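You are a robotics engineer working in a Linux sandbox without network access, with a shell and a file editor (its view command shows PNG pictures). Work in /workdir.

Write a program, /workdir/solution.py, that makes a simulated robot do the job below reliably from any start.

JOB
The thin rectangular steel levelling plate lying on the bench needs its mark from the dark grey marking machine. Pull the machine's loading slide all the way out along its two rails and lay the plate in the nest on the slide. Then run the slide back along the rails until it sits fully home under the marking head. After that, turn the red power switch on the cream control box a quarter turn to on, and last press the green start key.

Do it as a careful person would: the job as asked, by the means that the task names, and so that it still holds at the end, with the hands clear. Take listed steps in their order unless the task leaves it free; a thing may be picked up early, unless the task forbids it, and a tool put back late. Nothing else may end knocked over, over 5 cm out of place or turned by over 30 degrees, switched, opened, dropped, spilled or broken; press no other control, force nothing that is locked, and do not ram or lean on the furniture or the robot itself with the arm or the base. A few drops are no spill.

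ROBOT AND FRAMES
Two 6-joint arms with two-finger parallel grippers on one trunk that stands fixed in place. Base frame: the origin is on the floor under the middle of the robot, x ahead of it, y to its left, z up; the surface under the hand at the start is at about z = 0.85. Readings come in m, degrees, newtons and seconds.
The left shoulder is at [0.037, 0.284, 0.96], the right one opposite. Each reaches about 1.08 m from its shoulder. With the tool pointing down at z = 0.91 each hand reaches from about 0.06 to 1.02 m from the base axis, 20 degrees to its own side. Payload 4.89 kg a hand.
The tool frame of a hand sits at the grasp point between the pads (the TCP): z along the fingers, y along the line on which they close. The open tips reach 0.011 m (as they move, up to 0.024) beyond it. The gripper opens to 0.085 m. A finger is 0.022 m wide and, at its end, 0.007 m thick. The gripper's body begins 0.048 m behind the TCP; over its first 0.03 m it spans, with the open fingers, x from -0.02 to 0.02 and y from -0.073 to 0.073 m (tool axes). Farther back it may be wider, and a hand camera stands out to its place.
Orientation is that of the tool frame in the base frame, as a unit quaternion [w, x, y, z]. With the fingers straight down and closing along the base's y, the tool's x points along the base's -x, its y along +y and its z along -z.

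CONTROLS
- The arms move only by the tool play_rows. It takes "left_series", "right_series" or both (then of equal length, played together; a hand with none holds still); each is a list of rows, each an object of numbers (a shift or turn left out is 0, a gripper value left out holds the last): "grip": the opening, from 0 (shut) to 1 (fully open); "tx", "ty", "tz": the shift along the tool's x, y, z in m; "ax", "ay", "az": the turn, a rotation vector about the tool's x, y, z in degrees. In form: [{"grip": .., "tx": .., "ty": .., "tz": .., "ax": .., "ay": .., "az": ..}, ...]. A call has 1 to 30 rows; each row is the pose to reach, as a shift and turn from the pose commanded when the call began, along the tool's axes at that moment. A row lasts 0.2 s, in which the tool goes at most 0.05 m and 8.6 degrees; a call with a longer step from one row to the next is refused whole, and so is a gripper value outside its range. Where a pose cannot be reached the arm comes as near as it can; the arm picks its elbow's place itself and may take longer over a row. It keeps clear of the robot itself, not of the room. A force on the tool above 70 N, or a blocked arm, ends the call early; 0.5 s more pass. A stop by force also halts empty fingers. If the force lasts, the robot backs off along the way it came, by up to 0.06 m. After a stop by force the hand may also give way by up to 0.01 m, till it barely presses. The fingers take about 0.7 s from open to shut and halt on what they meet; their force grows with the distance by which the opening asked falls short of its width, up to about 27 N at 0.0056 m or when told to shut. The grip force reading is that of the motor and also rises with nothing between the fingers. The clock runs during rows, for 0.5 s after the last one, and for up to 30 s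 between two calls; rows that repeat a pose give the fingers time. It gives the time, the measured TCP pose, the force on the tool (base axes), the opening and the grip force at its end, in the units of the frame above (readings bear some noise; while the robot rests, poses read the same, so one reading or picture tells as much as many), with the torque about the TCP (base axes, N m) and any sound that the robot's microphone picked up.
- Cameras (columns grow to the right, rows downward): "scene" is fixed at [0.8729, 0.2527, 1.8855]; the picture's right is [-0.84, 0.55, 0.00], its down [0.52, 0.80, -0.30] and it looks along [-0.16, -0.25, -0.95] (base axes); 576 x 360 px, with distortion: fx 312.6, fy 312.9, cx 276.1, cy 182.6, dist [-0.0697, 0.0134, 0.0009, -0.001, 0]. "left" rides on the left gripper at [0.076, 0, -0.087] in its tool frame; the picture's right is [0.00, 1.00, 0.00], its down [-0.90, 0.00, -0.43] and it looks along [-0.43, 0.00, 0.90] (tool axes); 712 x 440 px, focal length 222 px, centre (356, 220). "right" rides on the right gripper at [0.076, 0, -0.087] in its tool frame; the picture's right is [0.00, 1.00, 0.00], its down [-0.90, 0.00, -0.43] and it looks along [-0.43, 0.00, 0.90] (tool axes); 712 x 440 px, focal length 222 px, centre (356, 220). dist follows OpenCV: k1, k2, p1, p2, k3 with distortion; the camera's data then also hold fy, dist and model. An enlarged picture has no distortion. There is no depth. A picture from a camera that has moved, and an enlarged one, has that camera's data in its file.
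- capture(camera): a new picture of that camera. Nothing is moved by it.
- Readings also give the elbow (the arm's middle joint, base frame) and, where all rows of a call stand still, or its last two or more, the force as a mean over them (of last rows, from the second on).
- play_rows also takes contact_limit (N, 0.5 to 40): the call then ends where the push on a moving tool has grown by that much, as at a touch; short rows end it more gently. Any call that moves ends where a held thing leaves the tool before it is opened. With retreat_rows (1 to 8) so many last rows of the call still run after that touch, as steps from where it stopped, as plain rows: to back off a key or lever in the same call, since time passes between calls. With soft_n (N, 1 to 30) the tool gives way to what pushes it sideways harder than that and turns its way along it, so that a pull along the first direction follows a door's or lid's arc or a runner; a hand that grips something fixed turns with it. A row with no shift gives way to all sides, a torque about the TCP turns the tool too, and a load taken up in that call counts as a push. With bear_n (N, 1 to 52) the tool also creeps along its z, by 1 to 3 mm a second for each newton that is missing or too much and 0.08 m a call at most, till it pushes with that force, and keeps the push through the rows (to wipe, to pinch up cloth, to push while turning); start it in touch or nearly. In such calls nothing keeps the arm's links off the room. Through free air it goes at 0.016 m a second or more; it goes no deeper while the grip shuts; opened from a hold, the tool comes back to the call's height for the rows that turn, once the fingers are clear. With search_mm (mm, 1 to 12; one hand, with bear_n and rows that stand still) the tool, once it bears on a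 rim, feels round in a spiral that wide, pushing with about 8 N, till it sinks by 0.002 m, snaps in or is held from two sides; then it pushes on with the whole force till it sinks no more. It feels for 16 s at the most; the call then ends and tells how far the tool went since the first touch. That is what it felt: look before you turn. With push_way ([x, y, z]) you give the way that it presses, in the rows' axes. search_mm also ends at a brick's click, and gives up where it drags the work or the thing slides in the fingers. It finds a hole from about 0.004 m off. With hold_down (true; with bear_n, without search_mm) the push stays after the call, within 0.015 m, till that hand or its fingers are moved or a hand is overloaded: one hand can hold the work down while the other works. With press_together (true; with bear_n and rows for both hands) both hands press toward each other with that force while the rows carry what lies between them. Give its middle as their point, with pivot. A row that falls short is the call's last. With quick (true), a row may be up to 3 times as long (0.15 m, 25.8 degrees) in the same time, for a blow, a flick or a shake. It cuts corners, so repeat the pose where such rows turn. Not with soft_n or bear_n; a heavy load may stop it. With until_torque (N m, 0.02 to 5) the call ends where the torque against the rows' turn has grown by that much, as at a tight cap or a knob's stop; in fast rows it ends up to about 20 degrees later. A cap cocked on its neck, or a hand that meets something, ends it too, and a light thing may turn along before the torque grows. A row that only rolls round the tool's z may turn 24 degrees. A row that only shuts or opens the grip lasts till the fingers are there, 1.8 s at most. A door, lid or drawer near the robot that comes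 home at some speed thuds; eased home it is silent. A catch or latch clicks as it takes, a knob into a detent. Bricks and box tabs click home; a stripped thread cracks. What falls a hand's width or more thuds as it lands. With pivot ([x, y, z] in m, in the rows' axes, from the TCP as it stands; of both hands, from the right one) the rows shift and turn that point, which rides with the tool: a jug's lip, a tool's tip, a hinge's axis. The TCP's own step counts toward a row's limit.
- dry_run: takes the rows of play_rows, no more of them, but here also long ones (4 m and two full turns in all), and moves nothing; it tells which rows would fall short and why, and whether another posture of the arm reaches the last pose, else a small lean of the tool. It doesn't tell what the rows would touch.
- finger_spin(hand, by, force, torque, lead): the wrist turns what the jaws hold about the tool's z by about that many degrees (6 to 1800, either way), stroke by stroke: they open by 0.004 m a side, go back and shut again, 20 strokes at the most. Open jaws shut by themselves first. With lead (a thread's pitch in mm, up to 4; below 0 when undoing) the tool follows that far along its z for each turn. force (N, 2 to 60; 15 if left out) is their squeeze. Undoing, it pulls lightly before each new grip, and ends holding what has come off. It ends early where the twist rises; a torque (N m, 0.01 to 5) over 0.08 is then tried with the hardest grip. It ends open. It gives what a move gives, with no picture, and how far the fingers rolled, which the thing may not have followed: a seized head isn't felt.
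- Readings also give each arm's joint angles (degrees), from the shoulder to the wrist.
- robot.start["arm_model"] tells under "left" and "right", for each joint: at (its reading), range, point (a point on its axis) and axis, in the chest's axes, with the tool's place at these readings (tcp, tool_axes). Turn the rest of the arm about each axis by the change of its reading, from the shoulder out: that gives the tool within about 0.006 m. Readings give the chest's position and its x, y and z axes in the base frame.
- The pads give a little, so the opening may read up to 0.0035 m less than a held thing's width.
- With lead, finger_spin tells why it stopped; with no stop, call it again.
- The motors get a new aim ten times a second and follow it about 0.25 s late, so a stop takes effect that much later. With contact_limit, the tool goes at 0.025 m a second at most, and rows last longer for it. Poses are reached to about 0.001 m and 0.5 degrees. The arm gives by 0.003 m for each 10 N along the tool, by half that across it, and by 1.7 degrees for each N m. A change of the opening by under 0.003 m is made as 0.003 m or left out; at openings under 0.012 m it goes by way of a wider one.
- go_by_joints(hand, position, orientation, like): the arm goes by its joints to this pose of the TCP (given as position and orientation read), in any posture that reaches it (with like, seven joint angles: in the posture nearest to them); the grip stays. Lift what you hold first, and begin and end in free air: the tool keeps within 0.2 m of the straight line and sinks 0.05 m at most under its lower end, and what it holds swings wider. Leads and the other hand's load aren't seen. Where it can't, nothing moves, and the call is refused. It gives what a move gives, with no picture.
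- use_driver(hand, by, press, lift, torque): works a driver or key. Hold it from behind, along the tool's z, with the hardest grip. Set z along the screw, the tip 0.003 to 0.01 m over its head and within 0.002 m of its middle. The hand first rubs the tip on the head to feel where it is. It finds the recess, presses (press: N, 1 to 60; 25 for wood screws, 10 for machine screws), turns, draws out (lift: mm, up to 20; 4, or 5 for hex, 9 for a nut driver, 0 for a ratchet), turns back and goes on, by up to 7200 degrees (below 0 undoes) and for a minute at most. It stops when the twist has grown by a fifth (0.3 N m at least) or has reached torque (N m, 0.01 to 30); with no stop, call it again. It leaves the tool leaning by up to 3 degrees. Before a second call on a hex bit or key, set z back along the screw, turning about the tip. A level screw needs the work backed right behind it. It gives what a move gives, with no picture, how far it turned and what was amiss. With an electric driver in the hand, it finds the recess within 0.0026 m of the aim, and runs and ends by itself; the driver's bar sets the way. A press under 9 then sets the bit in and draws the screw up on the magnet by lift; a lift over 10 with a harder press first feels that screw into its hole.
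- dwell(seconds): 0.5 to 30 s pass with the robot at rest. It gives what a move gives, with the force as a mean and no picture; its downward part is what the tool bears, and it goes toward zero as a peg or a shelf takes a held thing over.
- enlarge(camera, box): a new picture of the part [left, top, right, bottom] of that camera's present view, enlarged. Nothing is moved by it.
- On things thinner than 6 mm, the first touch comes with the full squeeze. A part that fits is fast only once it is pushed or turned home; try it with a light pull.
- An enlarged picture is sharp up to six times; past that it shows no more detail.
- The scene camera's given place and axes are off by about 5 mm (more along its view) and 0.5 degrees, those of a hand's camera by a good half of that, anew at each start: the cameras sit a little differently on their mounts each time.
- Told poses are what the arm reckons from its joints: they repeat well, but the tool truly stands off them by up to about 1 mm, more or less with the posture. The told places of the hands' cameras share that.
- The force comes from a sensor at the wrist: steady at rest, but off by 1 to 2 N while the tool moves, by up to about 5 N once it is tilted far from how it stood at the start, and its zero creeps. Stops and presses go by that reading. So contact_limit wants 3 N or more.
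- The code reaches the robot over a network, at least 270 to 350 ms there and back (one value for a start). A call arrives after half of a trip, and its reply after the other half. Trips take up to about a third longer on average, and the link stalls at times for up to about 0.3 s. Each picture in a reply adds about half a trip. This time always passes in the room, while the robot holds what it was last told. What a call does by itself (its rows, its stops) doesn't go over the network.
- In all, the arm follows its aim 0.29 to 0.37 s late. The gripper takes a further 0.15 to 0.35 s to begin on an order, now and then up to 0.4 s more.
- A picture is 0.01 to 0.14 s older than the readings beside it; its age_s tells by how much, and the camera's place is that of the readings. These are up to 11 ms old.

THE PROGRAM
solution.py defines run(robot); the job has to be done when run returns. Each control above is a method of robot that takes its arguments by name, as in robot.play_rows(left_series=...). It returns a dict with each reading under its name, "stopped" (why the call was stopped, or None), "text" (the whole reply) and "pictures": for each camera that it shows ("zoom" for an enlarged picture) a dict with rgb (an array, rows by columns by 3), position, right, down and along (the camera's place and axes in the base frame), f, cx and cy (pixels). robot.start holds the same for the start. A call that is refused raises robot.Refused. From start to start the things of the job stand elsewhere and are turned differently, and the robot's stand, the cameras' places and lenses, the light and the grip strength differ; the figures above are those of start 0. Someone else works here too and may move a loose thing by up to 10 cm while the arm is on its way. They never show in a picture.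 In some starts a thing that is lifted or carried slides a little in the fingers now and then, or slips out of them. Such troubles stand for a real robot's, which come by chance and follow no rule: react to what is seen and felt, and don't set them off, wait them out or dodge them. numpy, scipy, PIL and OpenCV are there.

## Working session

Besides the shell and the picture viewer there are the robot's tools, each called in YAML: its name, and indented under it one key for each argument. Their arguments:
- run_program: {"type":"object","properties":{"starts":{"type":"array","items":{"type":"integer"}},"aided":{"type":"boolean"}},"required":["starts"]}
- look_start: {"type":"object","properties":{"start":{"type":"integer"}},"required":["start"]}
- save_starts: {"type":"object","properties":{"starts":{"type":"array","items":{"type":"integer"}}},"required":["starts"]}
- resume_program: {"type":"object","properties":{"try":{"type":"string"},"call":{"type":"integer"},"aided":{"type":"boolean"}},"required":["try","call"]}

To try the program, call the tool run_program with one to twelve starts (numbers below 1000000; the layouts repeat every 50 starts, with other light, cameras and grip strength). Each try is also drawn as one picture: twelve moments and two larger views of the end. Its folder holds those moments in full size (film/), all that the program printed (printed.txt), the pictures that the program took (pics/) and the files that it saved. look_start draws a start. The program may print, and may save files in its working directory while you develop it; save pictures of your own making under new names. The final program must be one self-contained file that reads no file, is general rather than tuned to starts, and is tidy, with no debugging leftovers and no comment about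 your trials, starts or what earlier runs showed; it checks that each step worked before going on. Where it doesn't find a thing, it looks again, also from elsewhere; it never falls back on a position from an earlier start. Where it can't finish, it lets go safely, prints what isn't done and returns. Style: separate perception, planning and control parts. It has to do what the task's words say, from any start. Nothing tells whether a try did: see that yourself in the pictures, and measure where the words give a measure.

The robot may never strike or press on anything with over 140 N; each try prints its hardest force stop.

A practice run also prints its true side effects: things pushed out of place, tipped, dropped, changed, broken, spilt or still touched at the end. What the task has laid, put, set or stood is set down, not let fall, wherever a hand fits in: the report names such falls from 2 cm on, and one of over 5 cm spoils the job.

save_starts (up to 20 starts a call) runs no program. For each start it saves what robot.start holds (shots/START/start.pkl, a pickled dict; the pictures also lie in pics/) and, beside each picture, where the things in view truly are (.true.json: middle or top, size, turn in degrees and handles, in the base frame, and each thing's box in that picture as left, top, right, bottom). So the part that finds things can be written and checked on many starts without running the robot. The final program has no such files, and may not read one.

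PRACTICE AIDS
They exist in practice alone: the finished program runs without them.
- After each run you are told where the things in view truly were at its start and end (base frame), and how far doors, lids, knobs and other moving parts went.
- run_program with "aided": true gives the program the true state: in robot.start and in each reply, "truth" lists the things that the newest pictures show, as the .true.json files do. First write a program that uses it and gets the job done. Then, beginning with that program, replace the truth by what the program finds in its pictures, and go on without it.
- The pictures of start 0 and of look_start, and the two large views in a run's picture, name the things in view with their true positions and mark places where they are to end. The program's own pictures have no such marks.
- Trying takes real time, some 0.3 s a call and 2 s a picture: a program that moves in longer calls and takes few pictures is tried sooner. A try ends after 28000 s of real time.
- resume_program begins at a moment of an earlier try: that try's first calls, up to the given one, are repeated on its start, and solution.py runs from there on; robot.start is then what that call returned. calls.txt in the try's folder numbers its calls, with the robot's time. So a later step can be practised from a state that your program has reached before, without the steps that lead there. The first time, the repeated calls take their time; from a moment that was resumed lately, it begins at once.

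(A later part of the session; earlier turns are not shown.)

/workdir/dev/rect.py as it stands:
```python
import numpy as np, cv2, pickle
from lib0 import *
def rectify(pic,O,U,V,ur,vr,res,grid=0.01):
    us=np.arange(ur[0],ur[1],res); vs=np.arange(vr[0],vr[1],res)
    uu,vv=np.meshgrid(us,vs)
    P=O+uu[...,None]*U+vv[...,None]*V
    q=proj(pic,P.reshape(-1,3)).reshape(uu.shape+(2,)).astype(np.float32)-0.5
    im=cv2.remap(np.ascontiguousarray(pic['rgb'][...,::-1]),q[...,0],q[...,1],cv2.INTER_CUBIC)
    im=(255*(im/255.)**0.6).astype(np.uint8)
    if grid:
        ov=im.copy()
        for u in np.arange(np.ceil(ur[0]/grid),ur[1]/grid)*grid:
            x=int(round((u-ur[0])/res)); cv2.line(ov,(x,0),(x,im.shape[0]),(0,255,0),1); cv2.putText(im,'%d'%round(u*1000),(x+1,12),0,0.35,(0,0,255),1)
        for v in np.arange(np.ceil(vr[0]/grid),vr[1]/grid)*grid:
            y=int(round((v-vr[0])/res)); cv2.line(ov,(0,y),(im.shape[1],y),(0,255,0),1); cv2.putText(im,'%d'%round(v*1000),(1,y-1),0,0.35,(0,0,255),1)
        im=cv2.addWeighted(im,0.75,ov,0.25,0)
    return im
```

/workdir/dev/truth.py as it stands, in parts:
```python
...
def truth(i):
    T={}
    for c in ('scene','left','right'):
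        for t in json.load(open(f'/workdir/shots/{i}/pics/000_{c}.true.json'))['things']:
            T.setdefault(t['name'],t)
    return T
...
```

```bash
cd /workdir && cat src/b_perception.py && cat dev/p1.py && cat dev/truth.py
```

```text
# ======================================================================================
# Perception
# ======================================================================================

class View:
    """One picture with its camera. `correction` undoes the error of the camera's mount."""

    def __init__(self, picture, correction=np.eye(4)):
        axes = np.column_stack([picture[name] for name in ("right", "down", "along")])
        self.told = make_pose(picture["position"], Rotation.from_matrix(axes).as_matrix())
        self.pose = self.told @ correction
        self.focal = np.array([picture["f"], picture.get("fy") or picture["f"]])
        self.centre = np.array([picture["cx"], picture["cy"]]) - 0.5
        self.lens = np.zeros(5) if picture.get("dist") is None else np.array(picture["dist"])
        self.rgb = cv2.GaussianBlur(np.asarray(picture["rgb"], np.float32), (0, 0), 0.7)
        self.grey = self.rgb.mean(axis=2)
        self.size = np.array(self.grey.shape[::-1])

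    def project(self, points, pose=None):
        """Pixels (column, row) of points, seen from the camera's pose or from another."""
        local = transform(np.linalg.inv(self.pose if pose is None else pose), points)
        depth = np.maximum(local[..., 2], 1e-4)
        x, y = (np.clip(local[..., i] / depth, -3, 3) for i in (0, 1))
        k1, k2, p1, p2, k3 = self.lens
        r2 = np.minimum(x * x + y * y, 2.0)
        radial = 1 + r2 * (k1 + r2 * (k2 + r2 * k3))
        bent = np.stack([x * radial + 2 * p1 * x * y + p2 * (r2 + 2 * x * x),
                         y * radial + 2 * p2 * x * y + p1 * (r2 + 2 * y * y)], axis=-1)
        return bent * self.focal + self.centre

    def contains(self, pixels):
        return np.all((pixels >= 1) & (pixels <= self.size - 2), axis=-1)

    def box_around(self, points, pose=None):
        """The part of the picture to enlarge so that it shows the points."""
        pixels = self.project(points, pose)
        low, high = pixels.min(axis=0), pixels.max(axis=0)
        extent = self.size * np.clip(np.max((high - low) / self.size), 1 / 6, 1)
        corner = np.clip((low + high - extent) / 2, 0, self.size - extent)
        return [int(value) for value in np.r_[corner, corner + extent]]

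    def flatten(self, image, plane, us, vs):
        """Resample an image on a grid in the xy plane of a pose; NaN outside the picture."""
        grid = np.stack(np.broadcast_arrays(us[None, :], vs[:, None], 0.0), axis=-1)
        pixels = self.project(transform(plane, grid)).astype(np.float32)
        patch = cv2.remap(image.astype(np.float32), pixels, None, cv2.INTER_LINEAR)
        patch[~self.contains(pixels)] = np.nan
        return patch

    def tint(self, colour):
        """How strongly each pixel has a colour: about 0 for grey, up to 1."""
        red, green, blue = np.moveaxis(self.rgb, 2, 0)
        excess = {"yellow": np.minimum(red, green) - blue,
                  "green": green - np.maximum(red, blue),
                  "red": red - np.maximum(green, blue)}[colour]
        return excess / (self.rgb.max(axis=2) + 20)


# An edge is a row of points with a direction along it and one towards its brighter side.
Edge = namedtuple("Edge", "points along bright")
Match = namedtuple("Match", "pose support")


def line(start, end, bright, spacing=0.003):
    start, end = np.array(start, float), np.array(end, float)
    count = max(3, int(np.linalg.norm(end - start) / spacing))
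    points = start + np.linspace(0.08, 0.92, count)[:, None] * (end - start)
    return Edge(points, np.tile(unit(end - start), (count, 1)), np.tile(bright, (count, 1)))


def rectangle(x0, x1, y0, y1, z, bright_inside, spacing=0.003):
    sign = 1 if bright_inside else -1
    return [line((x0, y0, z), (x1, y0, z), sign * Y, spacing),
            line((x0, y1, z), (x1, y1, z), -sign * Y, spacing),
            line((x0, y0, z), (x0, y1, z), sign * X, spacing),
            line((x1, y0, z), (x1, y1, z), -sign * X, spacing)]


def circle(centre, radius, count=20):
    angles = np.linspace(0, 2 * np.pi, count, endpoint=False)
    outward = np.column_stack([np.cos(angles), np.sin(angles), 0 * angles])
    return Edge(centre + radius * outward, np.cross(Z, outward), outward)


def moved(edges, pose):
    axes = pose[:3, :3].T
    return [Edge(transform(pose, edge.points), edge.along @ axes, edge.bright @ axes)
            for edge in edges]


def search_flat(view, edges, origin, half_size, headings, cell, signed):
    """Try an outline at every place and heading in a level window.

    Gives the best score at each place, the heading it was reached at, and the places
    themselves in the frame of `origin`.
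    """
    pad = int(max(np.linalg.norm(e.points[:, :2], axis=1).max() for e in edges) / cell) + 2
    counts = [int(half / cell) for half in half_size]
    us, vs = (np.arange(-n - pad, n + pad + 1) * cell for n in counts)
    columns, rows = (2 * n + 1 for n in counts)
    pixel = np.linalg.norm(place_of(view.pose) - place_of(origin)) / view.focal[0]
    image = cv2.GaussianBlur(np.log(view.grey + 15), (0, 0), max(0.3, 0.5 * cell / pixel))
    slopes = {}
    for height in {edge.points[0, 2] for edge in edges}:
        dv, du = np.gradient(view.flatten(image, origin @ shift(z=height), us, vs))
        slopes[height] = np.nan_to_num(np.array([du, dv]) / (np.hypot(du, dv) + 0.025))

    best = np.full((rows, columns), -np.inf, np.float32)
    best_heading = np.zeros_like(best)
    for heading in headings:
        total = np.zeros_like(best)
        for edge, turned in zip(edges, moved(edges, turn(Z, heading))):
            du, dv = slopes[edge.points[0, 2]]
            nx, ny = (float(value) for value in turned.bright[0, :2])
            across = du * nx + dv * ny
            response = (across if signed else np.abs(across)) - 0.5 * np.abs(du * ny - dv * nx)
            along = np.zeros_like(best)
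            for i, j in np.rint(turned.points[:, :2] / cell).astype(int) + pad:
                along += response[j:j + rows, i:i + columns]
            total += np.sqrt(np.maximum(along / len(edge.points), 0))
        better = total > best
        best[better], best_heading[better] = total[better], heading
    return best / len(edges), best_heading, us[pad:-pad], vs[pad:-pad]


def candidates(view, edges, origin, half_size, headings, cell, signed, count):
    """The likeliest level poses of an outline, best first."""
    score, heading, us, vs = search_flat(view, edges, origin, half_size, headings, cell, signed)
    gap = max(2, int(0.012 / cell))
    found = []
    for _ in range(count):
        row, column = np.unravel_index(np.argmax(score), score.shape)
        if score[row, column] <= 0:
            break
        found.append(origin @ shift(us[column], vs[row]) @ turn(Z, heading[row, column]))
        score[max(0, row - gap):row + gap + 1, max(0, column - gap):column + gap + 1] = 0
    return found


def nearest_edges(view, image, pixels, normals, reach, signed):
    """Offset along each normal to the clearest edge within reach, and its contrast."""
    offsets = np.arange(-np.ceil(reach) - 2, np.ceil(reach) + 2.1, 0.5)
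    sideways = normals[:, ::-1] * [1, -1]
    probes = (pixels[:, None, None] + offsets[None, :, None, None] * normals[:, None, None]
              + np.arange(-2, 3)[None, None, :, None] * sideways[:, None, None])
    profile = map_coordinates(image, [probes[..., 1], probes[..., 0]], order=1, mode="nearest")
    profile = profile.mean(axis=2)
    step = profile[:, 4:] - profile[:, :-4]
    step, offsets = (step if signed else np.abs(step)), offsets[2:-2]
    left, middle, right = step[:, :-2], step[:, 1:-1], step[:, 2:]
    peaks = np.where((middle >= left) & (middle > right), np.maximum(middle, 0), 0)
    nearness = np.exp(-0.7 * (offsets[1:-1] / reach) ** 2)
    pick = np.arange(len(pixels)), np.argmax(np.sqrt(peaks) * nearness, axis=1)
    bend = np.maximum(2 * middle[pick] - left[pick] - right[pick], 1e-6)
    refinement = np.clip(0.25 * (right[pick] - left[pick]) / bend, -0.25, 0.25)
    return offsets[1:-1][pick[1]] + refinement, peaks[pick] * view.contains(pixels)


def fit_outline(view, edges, start, freedom, reach, image=None, signed=True, faint=3.0):
    """Move an outline from `start` until it lies on edges of the picture.

    `freedom` is the uncertainty of the start: three shifts and three turns in its own axes.
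    The support of the match is, for each edge, the share of it that was really seen.
    """
    image = view.grey if image is None else image
    points, along, bright = (np.concatenate(parts) for parts in zip(*edges))
    freedom = np.array(freedom, float)
    amounts = np.zeros(6)

    def pixels_of(local, amounts):
        return view.project(transform(start @ from_twist(amounts * freedom), local))

    for share in (1, 1, 0.6, 0.35, 0.2, 0.1, 0.1):
        pixels = pixels_of(points, amounts)
        normals = unit(pixels_of(points + 1e-4 * along, amounts) - pixels + 1e-12)
        normals = normals[:, ::-1] * [1, -1]
        scale = np.sum(normals * (pixels_of(points + 1e-4 * bright, amounts) - pixels), axis=1)
        normals *= np.sign(scale)[:, None]
        per_metre = np.median(np.abs(scale)) / 1e-4
        window = np.clip(share * reach * per_metre, 3, 80)
        offsets, contrast = nearest_edges(view, image, pixels, normals, window, signed)
        jacobian = np.column_stack([
            np.sum(normals * (pixels_of(points, amounts + 0.01 * step) - pixels), axis=1) / 0.01
            for step in np.eye(6)])
        change = np.zeros(6)
        for spread in np.array([1, 0.5, 0.25, 0.2]) * window:
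            misfit = offsets - jacobian @ change
            weights = 0.3 * contrast / (contrast + 2 * faint) / (1 + (misfit / spread) ** 2) ** 2
            normal_matrix = jacobian.T @ (weights[:, None] * jacobian) + np.eye(6)
            change = np.linalg.solve(normal_matrix, jacobian.T @ (weights * offsets) - amounts)
        amounts += change
    tolerance = max(0.8, 0.0006 * per_metre)
    seen = (np.abs(offsets - jacobian @ change) < tolerance) & (contrast > faint)
    ends = np.cumsum([len(edge.points) for edge in edges])[:-1]
    support = np.array([part.mean() for part in np.split(seen, ends)])
    return Match(start @ from_twist(amounts * freedom), support)


def calibrate_mount(view, mount):
    """The correction of a hand camera, from its own open fingers against a plain ground."""
    half, tip = FULL_OPENING / 2, tip_reach(FULL_OPENING)
    far = -FINGER_HALF_WIDTH
    edges = []
    for side in (1, -1):
        edges += [line((far, side * half, tip - 0.032), (far, side * half, tip - 0.004), -X, 0.001),
                  line((-0.007, side * half, tip), (0.007, side * half, tip), Z, 0.0007)]
    match = fit_outline(view, moved(edges, np.linalg.inv(mount)), view.told,
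                        (0.003, 0.003, 0.004, 0.25, 0.25, 0.25), 0.011, faint=6.0)
    if match.support.min() < 0.6:
        return None
    return np.linalg.inv(match.pose) @ view.told


def fence_edges(eye):
    """The outline of the nest's black fences, seen from a point in the nest's frame."""
    edges = [edge for fence in FENCES for edge in rectangle(*fence, 0.0, False, 0.002)]
    for edge in edges:
        if edge.bright[0] @ (eye - edge.points[0]) < 0:
            edge.points[:, 2] = 0.0016
    return edges


def long_fence_edges(spacing):
    edges = [rectangle(*fence, 0.001, False, spacing) for fence in FENCES]
    return edges[0][2:] + edges[1][2:] + edges[2][:2] + edges[3][:2]


def fit_nest(view, guess, freedom, reach):
    eye = transform(np.linalg.inv(guess), place_of(view.pose))
    return fit_outline(view, fence_edges(eye), guess, freedom, reach, faint=6.0)


def nest_candidates(view):
    """Where in a wide view the nest may be, with the rails running out from under it."""
    edges = long_fence_edges(0.008)
    height = RAIL_HEIGHT - NEST_HEIGHT
    for side, (across, bright) in product((1, -1), ((RAIL_INNER, Y), (RAIL_OUTER, -Y))):
        edges.append(line((0.055, side * across, height), (0.125, side * across, height),
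                          side * bright, 0.008))
    origin = shift(0.8, 0.0, BENCH_HEIGHT + NEST_HEIGHT)
    return candidates(view, edges, origin, (0.5, 0.7), np.arange(0, 360, 4), 0.0025, True, 4)


def locate_nest(view, guess, radius):
    """The pose of the nest in a near view, or None."""
    rough = candidates(view, long_fence_edges(0.004), guess, (radius, radius),
                       np.arange(-4, 5, 2), 0.001, True, 1)
    if not rough:
        return None
    match = fit_nest(view, rough[0], (0.003, 0.003, 0.0005, 0.1, 0.1, 2), 0.003)
    return match.pose if np.sum(match.support > 0.6) >= 8 else None


def plate_edges(spacing=0.003):
    """The outline of the plate's upper face; the plate's x runs along its length."""
    x, y = PLATE_LENGTH / 2, PLATE_WIDTH / 2
    return rectangle(-x, x, -y, y, 0.0, True, spacing)


def fit_plate(view, guess, freedom, reach):
    """Fit the four sides, then the hole, which may be at either end."""
    sides = fit_outline(view, plate_edges(0.002), guess, freedom, reach, signed=False)
    matches = [fit_outline(view, plate_edges(0.002) + [circle(end * HOLE_OFFSET * X, HOLE_RADIUS)],
                           sides.pose, np.array(freedom) / 3, 0.001, signed=False)
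               for end in (1, -1)]
    return max(matches, key=lambda match: match.support[-1])


def locate_plate(view, origin, half_size, cell):
    """The best match for the plate lying level at the height of `origin`."""
    rough = candidates(view, plate_edges(3 * cell), origin, half_size, np.arange(0, 180, 4),
                       cell, False, 5)
    freedom = (0.004, 0.004, 0.001, 0.2, 0.2, 3)
    matches = [fit_plate(view, pose, freedom, 2.5 * cell) for pose in rough]
    return max(matches, key=lambda match: match.support.mean(), default=None)


def locate_posts(view, machine):
    """Where copper electrodes stand on the free part of the bench (machine frame)."""
    red, green, blue = np.moveaxis(view.rgb, 2, 0)
    copper = (view.tint("red") > 0.10) & (red - blue > 0.16 * (red + 20)) & (green > 0.35 * red)
    cell = 0.003
    xs, ys = np.arange(0.125, BENCH_FRONT, cell), np.arange(-0.9, BENCH_END, cell)
    layers = [np.nan_to_num(view.flatten(copper, machine @ shift(z=height), xs, ys))
              for height in np.linspace(0.005, 0.045, 5)]
    score = cv2.GaussianBlur(np.mean(layers, axis=0), (0, 0), 0.006 / cell)
    posts = []
    while score.max() > 0.3 and len(posts) < 8:
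        row, column = np.unravel_index(np.argmax(score), score.shape)
        posts.append(np.array([xs[column], ys[row]]))
        score[np.hypot(xs[None, :] - xs[column], ys[:, None] - ys[row]) < 0.045] = 0
    return posts


import sys,time; sys.path.insert(0,'/workdir/dev')
from truth import *
exec(open('src/a_head.py').read()+open('src/b_perception.py').read())
def tframe(i):
    s=truth(i)['dot-peen marker loading slide']; a=unit(s['axis']); c=np.array(s['centre'])-a*0.0085; c[2]=0.85
    return shift(*c)@turn(Z,np.degrees(np.arctan2(a[1],a[0])))
def tplate(i):
    p=truth(i)['one hundred by fifty millimetre levelling plate']; return shift(*p['centre'][:2],0.853)@turn(Z,p['yaw'])
np.set_printoptions(precision=2,suppress=True,linewidth=200)
if __name__=='__main__':
  for i in avail():
    v=View(start(i)['pictures']['scene']); M=tframe(i); t=time.process_time()
    C=nest_candidates(v); t1=time.process_time()-t
    errs=[(int(distance(c,M@shift(z=.05))*1000),int(twist_between(M,c)[5])) for c in C]
    m=locate_plate(v,M@shift(0.25,-0.2,0.003),(0.2,0.62),0.0025); t2=time.process_time()-t-t1
    e=twist_between(tplate(i),m.pose)
    print(i,errs,'%.1f %.1f'%(t1,t2),'plate',(e[:2]*1000).round(),round((e[5]+90)%180-90),m.support,[p.round(2).tolist() for p in locate_posts(v,M)])
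import json, pickle, numpy as np, glob, os
def truth(i):
    T={}
    for c in ('scene','left','right'):
        for t in json.load(open(f'/workdir/shots/{i}/pics/000_{c}.true.json'))['things']:
            T.setdefault(t['name'],t)
    return T
def start(i): return pickle.load(open(f'/workdir/shots/{i}/start.pkl','rb'))
def avail(): return sorted(int(os.path.basename(p)) for p in glob.glob('/workdir/shots/*'))
if __name__=='__main__':
    names=set()
    for i in avail():
        T=truth(i); names|=set(T)
        s=T['dot-peen marker loading slide']; p=[v for k,v in T.items() if 'plate' in k][0]
        sw=T['dot-peen marker power switch']; k=T.get('dot-peen marker start key',{'centre':[0,0,0]}); d=T.get('dot-peen marker text dial',{'now':None})
        a=np.array(s['axis']); a/=np.linalg.norm(a); 
        h=np.array(s['handles'][0])-s['centre']
        b=np.array([-a[1],a[0],0]); c=np.array(s['centre'])
        L=lambda q: np.round([(np.array(q)-c)@a,(np.array(q)-c)@b,q[2]],3)
        st=start(i)
        print(i,s['centre'],'yaw %.1f'%np.degrees(np.arctan2(a[1],a[0])),s['shut_open'],s['now'],'plate',p['centre'],L(p['centre']),p['size'],p['yaw'],'sw',L(sw['centre']),sw['now'],sw['shut_open'],'key',L(k['centre']),'dial',d['now'], 'h',L(s['handles'][0]))
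    print(names)
    for i in avail():
        st=start(i); print(i,st['left_position'],st['right_position'],st['chest position'],st['pictures']['scene']['position'],st['pictures']['scene']['f'],st['pictures']['left']['f'],st['pictures']['left']['rgb'].shape,st['pictures']['scene']['rgb'].shape, st['pictures']['scene'].get('model'), st['left_orientation'])
```

```bash
cd /workdir && cat dev/lib0.py && cat solution.py && cat dev/mont.py && cat dev/layout.py && python3 - <<'E'
import pickle,sys
sys.path.insert(0,'dev')
for r in ['004_start17','005_start17','006_start17','007_start9']:
    S=pickle.load(open(f'runs/{r}/saved.pkl','rb'))
    print(r,type(S), [ (s.get('tag'), s['rgb'].shape) if isinstance(s,dict) else s for s in (S if isinstance(S,list) else S.keys())])
from truth import *
import json
for k,v in truth(17).items(): print(k,{a:b for a,b in v.items() if a not in('name',)})
E
```

```text
import numpy as np, cv2, pickle, time
from scipy.spatial.transform import Rotation as Rot
Z=np.array([0,0,1.0])
def unit(v): v=np.asarray(v,float); return v/np.linalg.norm(v)
def qR(q): return Rot.from_quat([q[1],q[2],q[3],q[0]]).as_matrix()
def Rq(R): q=Rot.from_matrix(R).as_quat(); return [float(q[3]),float(q[0]),float(q[1]),float(q[2])]
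def rot(axis,deg): return Rot.from_rotvec(unit(axis)*np.radians(deg)).as_matrix()
def frame(z,x):
    z=unit(z); x=np.asarray(x,float); x=unit(x-z*(x@z)); return np.column_stack([x,np.cross(z,x),z])
class Hand:
    def __init__(s,robot,name):
        s.robot=robot; s.name=name; s.last=robot.start; s.n=0
    @property
    def p(s): return np.array(s.last[s.name+'_position'],float)
    @property
    def R(s): return qR(s.last[s.name+'_orientation'])
    @property
    def F(s): return np.array(s.last[s.name+'_contact_force'],float)
    def show(s,tag=''):
        r=s.last; n=s.name
        print(tag,'t',r['clock'],'p',r[n+'_position'],'q',r[n+'_orientation'],'F',r[n+'_contact_force'],'T',r[n+'_ft_torque'],'w',r[n+'_grip_width'],r[n+'_grip_force'],'J',r[n+'_joint angles'],'stop',r['stopped'])
    def rows(s,rows,**kw):
        s.last=s.robot.play_rows(**{s.name+'_series':rows},**kw); return s.last
    def move(s,p,R=None,step=0.04,astep=7,grip=None,**kw):
        p=np.asarray(p,float); R=s.R if R is None else R
        while True:
            d=s.R.T@(p-s.p); w=np.degrees(Rot.from_matrix(s.R.T@R).as_rotvec())
            n=max(1,int(np.ceil(max(np.linalg.norm(d)/step,np.linalg.norm(w)/astep))))
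            rows=[]
            for k in range(1,min(n,30)+1):
                v=np.r_[d,w]*k/n
                row=dict(zip(('tx','ty','tz','ax','ay','az'),map(float,v)))
                if grip is not None: row['grip']=grip
                rows.append(row)
            s.rows(rows,**kw)
            if n<=30 or s.last['stopped']: return s.last
    def grip(s,w): return s.rows([{'grip':float(np.clip(w/0.085,0,1))}])
SAVED={}
def keep(tag,pic,hand=None):
    d=dict(pic)
    if hand is not None: d['tcp']=hand.p; d['R']=hand.R; d['w']=hand.last[hand.name+'_grip_width']
    SAVED[tag]=d
    cv2.imwrite(f'x_{tag}.png',np.ascontiguousarray(pic['rgb'][...,::-1]))
    pickle.dump(SAVED,open('saved.pkl','wb'))
def proj(pic,P):
    P=np.atleast_2d(P)-pic['position']
    x=P@pic['right']; y=P@pic['down']; z=P@pic['along']
    return np.c_[pic['cx']+pic['f']*x/z,pic['cy']+pic.get('fy',pic['f'])*y/z]
def zoom(robot,cam,pic,P,half,tag,hand=None):
    u,v=proj(pic,P)[0]; h,w=pic['rgb'].shape[:2]
    box=[int(max(0,u-half*w/h)),int(max(0,v-half)),int(min(w,u+half*w/h)),int(min(h,v+half))]
    r=robot.enlarge(camera=cam,box=box); z=r['pictures']['zoom']
    pass
    keep(tag,z,hand); return z
def things(r): 
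    t=r['truth']
    return {x['name']:x for x in t}
import sys,os; sys.path.insert(0,'/workdir/dev')
from lib0 import *
def tip(w): return 0.011+np.sqrt(0.0575**2-(0.037-(0.085-w)/2)**2)-0.044
def run(robot):
    T=things(robot.start)
    s=T['dot-peen marker loading slide']; a=unit(s['axis']); b=np.cross(Z,a); c=np.array(s['centre'])-a*0.0085; c[2]=0
    W=lambda x,y,z: c+a*x+b*y+Z*z
    L=Hand(robot,'left')
    def ori(tilt,xdir,lean=a): return frame(-Z*np.cos(np.radians(tilt))-lean*np.sin(np.radians(tilt)),xdir)
    def look(tag,target,half):
        r=robot.capture(camera='left'); pic=r['pictures']['left']; keep(tag,pic,L)
        pl=things(r).get('one hundred by fifty millimetre levelling plate'); print('   ',pl)
        if half: zoom(robot,'left',pic,target,half,tag+'z',L)
        return pl
    pl=T['one hundred by fifty millimetre levelling plate']; P=np.array(pl['centre']); P[2]=0.853
    back=unit(np.array([0.06,0.42,0.853])-P)
    R=ori(45,back,back)
    off=R@np.array([-0.011,0,tip(0)]); off=R@np.array([0.011,0,tip(0)])
    L.move(P-off+Z*0.1+back*0.05,R); L.show('a'); look('d0',P,70)
    L.move(P-off+Z*0.015,R,grip=0); L.show('b'); look('d1',P,0)
    L.move(P-off-Z*0.01,R,step=0.002,contact_limit=4); L.show('touch'); print(L.p+off)
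    L.move(L.p-Z*0.002,R); L.show('press')
    p0=L.p
    for d in (0.02,0.06):
        L.rows([dict(zip(('tx','ty','tz'),map(float,R.T@back*d*k/6))) for k in range(1,7)]); L.show('drag'); look('d2',P,0)
    L.rows([dict(zip(('tx','ty','tz'),map(float,R.T@back*0.08*k/10))) for k in range(1,11)],bear_n=5,push_way=[float(v) for v in R.T@-Z]); L.show('bear'); print(L.last['text'][-300:]); look('d3',P,0)
    L.move(L.p+Z*0.08,R); look('d4',P,0)
    for w in (0.085,0.062,0.03):
        L.grip(w); L.show('w'); r=robot.capture(camera='left'); keep('f%d'%(w*1000),r['pictures']['left'],L)
        z=robot.enlarge(camera='left',box=[206,200,506,385])['pictures']['zoom']; keep('f%dz'%(w*1000),z,L)
import sys, cv2, numpy as np
def montage(files, cols, out, scale=1.0, labels=None):
    ims=[cv2.imread(f) if isinstance(f,str) else f for f in files]
    h=max(i.shape[0] for i in ims); w=max(i.shape[1] for i in ims)
    rows=(len(ims)+cols-1)//cols
    M=np.zeros((rows*h,cols*w,3),np.uint8)
    for k,i in enumerate(ims):
        i=i.copy()
        if labels: cv2.putText(i,str(labels[k]),(5,25),0,0.8,(0,255,255),2)
        M[(k//cols)*h:(k//cols)*h+i.shape[0],(k%cols)*w:(k%cols)*w+i.shape[1]]=i
    if scale!=1: M=cv2.resize(M,None,fx=scale,fy=scale,interpolation=cv2.INTER_AREA if scale<1 else cv2.INTER_CUBIC)
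    cv2.imwrite(out,M)
if __name__=='__main__':
    montage(sys.argv[4:],int(sys.argv[2]),sys.argv[1],float(sys.argv[3]))
import sys; sys.path.insert(0,'/workdir/dev')
from rect import *; from mont import montage; from truth import *
import rect, lib0
def proj(pic,P):
    P=np.atleast_2d(P)-pic['position']
    z=P@pic['along']; x=P@pic['right']/z; y=P@pic['down']/z
    if 'dist' in pic:
        k1,k2,p1,p2,k3=pic['dist']; r2=x*x+y*y; k=1+k1*r2+k2*r2**2+k3*r2**3
        x,y=x*k+2*p1*x*y+p2*(r2+2*x*x), y*k+p1*(r2+2*y*y)+2*p2*x*y
    return np.c_[pic['cx']+pic['f']*x,pic['cy']+pic.get('fy',pic['f'])*y]
rect.proj=proj
def mframe(i):
    s=truth(i)['dot-peen marker loading slide']; a=unit(s['axis']); b=np.cross(Z,a); c=np.array(s['centre'])-a*0.0085; c[2]=0
    return c,a,b
BOX={'head':(-0.2,0.05,-0.06,0.06,1.03,1.17),'col':(-0.2,-0.06,-0.045,0.045,0.87,1.03),'base':(-0.2,0.115,-0.11,0.11,0.85,0.872),
'rail1':(-0.06,0.195,0.048,0.057,0.85,0.886),'rail2':(-0.06,0.195,-0.057,-0.048,0.85,0.886),'box':(-0.08,0.0705,0.145,0.375,0.856,1.02),
'other':(-0.16,0.125,-0.54,-0.375,0.85,0.875),'ohead':(-0.16,0.065,-0.51,-0.39,0.98,1.3),'obox':(-0.02,0.08,-0.65,-0.55,0.85,1.0),'bench':(-0.29,0.417,-1.0,0.42,0.849,0.85)}
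def wire(im,pic,c,a,b,s):
    for k,(x0,x1,y0,y1,z0,z1) in BOX.items():
        C=np.array([c+a*x+b*y+Z*z for x in (x0,x1) for y in (y0,y1) for z in (z0,z1)])
        for i in range(8):
            for j in (1,2,4):
                if not i&j:
                    q=proj(pic,np.linspace(C[i],C[i|j],12))*s
                    cv2.polylines(im,[q.astype(np.int32)],False,(0,0,255),1,cv2.LINE_AA)
if __name__=='__main__':
    ims=[]
    for i in map(int,sys.argv[2:]):
        pic=start(i)['pictures']['scene']; c,a,b=mframe(i)
        if sys.argv[1]=='r': ims.append(rectify(pic,c+Z*0.85,b,a,(-0.95,0.55),(-0.35,0.5),0.00175,0.1))
        else:
            im=cv2.resize(np.ascontiguousarray(pic['rgb'][...,::-1]),None,fx=1.5,fy=1.5,interpolation=cv2.INTER_CUBIC); wire(im,pic,c,a,b,1.5); ims.append(im)
    montage(ims,2,'dev/m1.png')
004_start17 <class 'dict'> ['sc_slide', 'sc_box', 'v1', 'v1z', 'v2', 'v2z', 'v3', 'v3z', 'v4', 'v4z', 'v5', 'v5z']
005_start17 <class 'dict'> ['head', 'headz', 'h0', 'h0z', 'h1', 'h1z', 's1', 's2', 'n0', 'n0z', 'n1', 'n1z', 'n2', 'n2z', 'n3', 'n3z', 'n4', 'n4z', 'n5', 'n5z', 's3', 'p0', 'p0z', 'p1', 'p1z']
006_start17 <class 'dict'> ['g0', 'g1', 'g1z', 'g2', 'g2z', 'g3', 'g3z', 'g4', 'g4z', 'g5', 'g5z', 'k0', 'k0z', 'k1', 'k1z', 'k2', 'k2z', 'k3', 'k3z', 'sc1', 'sc2', 'k4', 'k4z', 'k5', 'k5z', 'e0', 'e1', 'e2', 'e3', 'e3z']
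007_start9 <class 'dict'> ['d0', 'd0z', 'd1', 'd2', 'd3', 'd4', 'f85', 'f85z', 'f62', 'f62z', 'f30', 'f30z']
dot-peen marker loading slide {'centre': [0.871, -0.065, 0.894], 'handles': [[0.821, -0.015, 0.9]], 'moves': 'slides', 'axis': [-0.71, 0.71, 0.0], 'now': 0.0, 'shut_open': [0.0, 0.17], 'box': [95, 89, 166, 153]}
one hundred by fifty millimetre levelling plate {'centre': [0.571, 0.087, 0.851], 'size': [0.1, 0.05, 0.003], 'yaw': 146.0, 'tilt': 0, 'foot_top_z': [0.85, 0.853], 'box': [192, 231, 234, 287]}
dot-peen marker marking nest {'top': [0.877, -0.071, 0.9], 'size': [0.108, 0.048], 'yaw': -135.0}
dot-peen marker power switch {'centre': [0.684, -0.146, 0.916], 'handles': [[0.681, -0.144, 0.916]], 'moves': 'turns', 'axis': [0.71, -0.71, 0.0], 'pivot': [0.692, -0.155, 0.916], 'now': 0.0, 'shut_open': [0.0, 90.0], 'box': [221, 118, 233, 133]}
dot-peen marker start key {'centre': [0.589, -0.25, 0.92], 'handles': [[0.585, -0.246, 0.92]], 'moves': 'slides', 'axis': [0.71, -0.71, 0.0], 'now': -0.0, 'shut_open': [0.0, 0.005], 'box': [287, 103, 301, 112]}
dot-peen marker text dial {'centre': [0.634, -0.196, 0.916], 'handles': [[0.631, -0.193, 0.916]], 'moves': 'turns', 'axis': [0.71, -0.71, 0.0], 'pivot': [0.643, -0.204, 0.916], 'now': -0.0, 'shut_open': [0.0, 90.0], 'box': [254, 111, 267, 126]}
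dot-peen marker stylus {'centre': [0.877, -0.071, 1.046], 'moves': 'slides', 'axis': [0.0, 0.0, -1.0], 'now': 0.0, 'shut_open': [0.0, 0.047], 'box': [115, 96, 124, 102]}
mushroomed electrode {'centre': [0.909, 0.371, 0.88], 'size': [0.022, 0.022, 0.06], 'yaw': -135.0, 'tilt': 0, 'foot_top_z': [0.85, 0.91], 'box': [-29, 281, -1, 294]}
```

View /workdir/runs/006_start17/film.png

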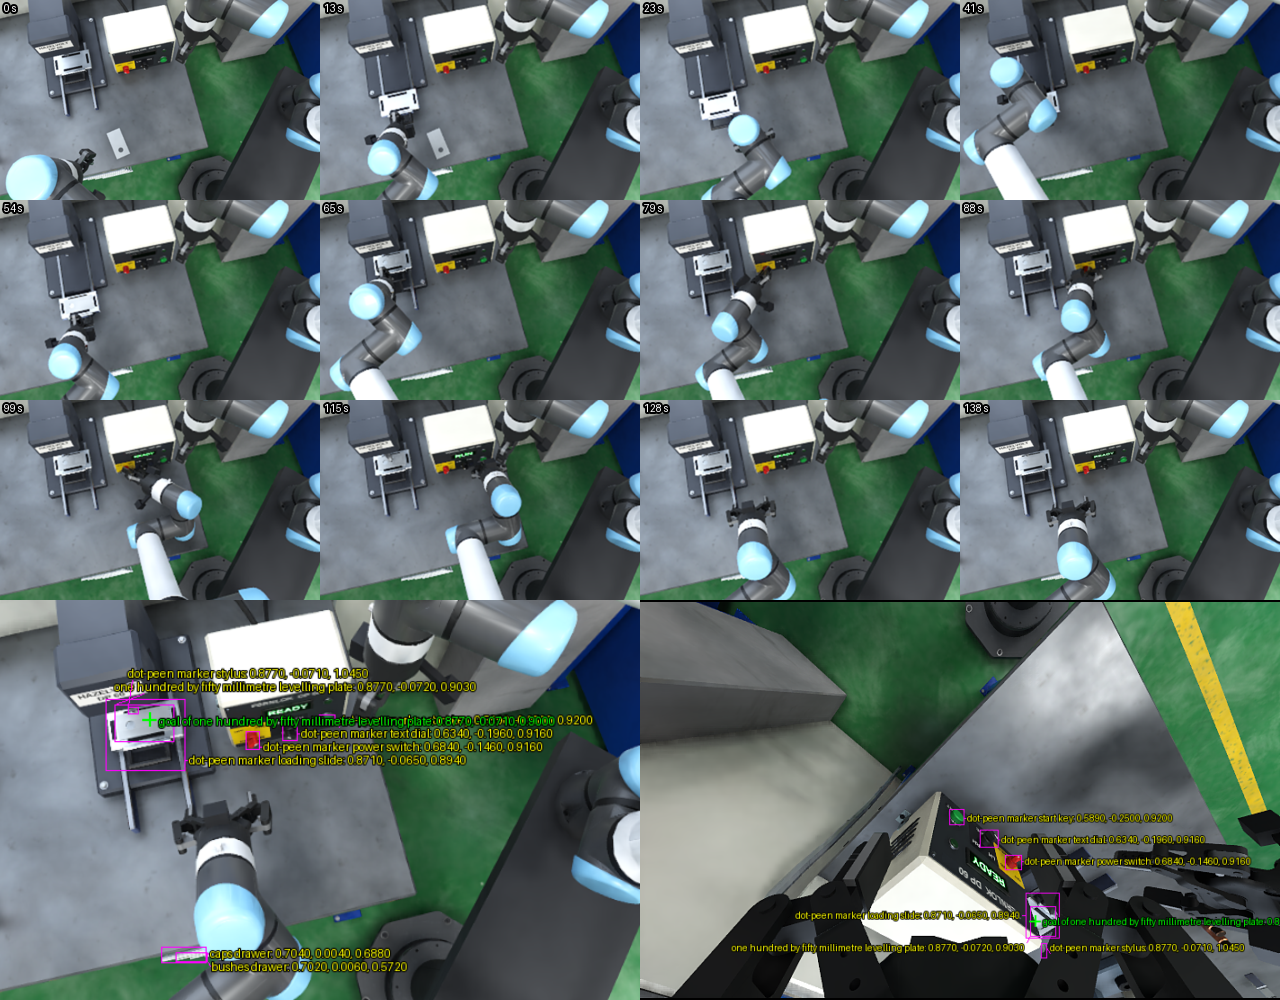

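```bash
cd /workdir && R=runs/006_start17; python3 dev/mont.py dev/m1.png 3 0.9 $R/x_g1.png $R/x_g1z.png $R/x_g2.png $R/x_g2z.png $R/x_g3.png $R/x_g3z.png $R/x_g4.png $R/x_g4z.png $R/x_g5.png $R/x_g5z.png $R/x_e3.png $R/x_e3z.png; python3 dev/mont.py dev/m2.png 3 0.9 $R/x_k0.png $R/x_k0z.png $R/x_k1.png $R/x_k1z.png $R/x_k2.png $R/x_k2z.png $R/x_k3.png $R/x_k3z.png $R/x_k4.png $R/x_k4z.png $R/x_k5.png $R/x_k5z.png
```

```text
(no output)
```

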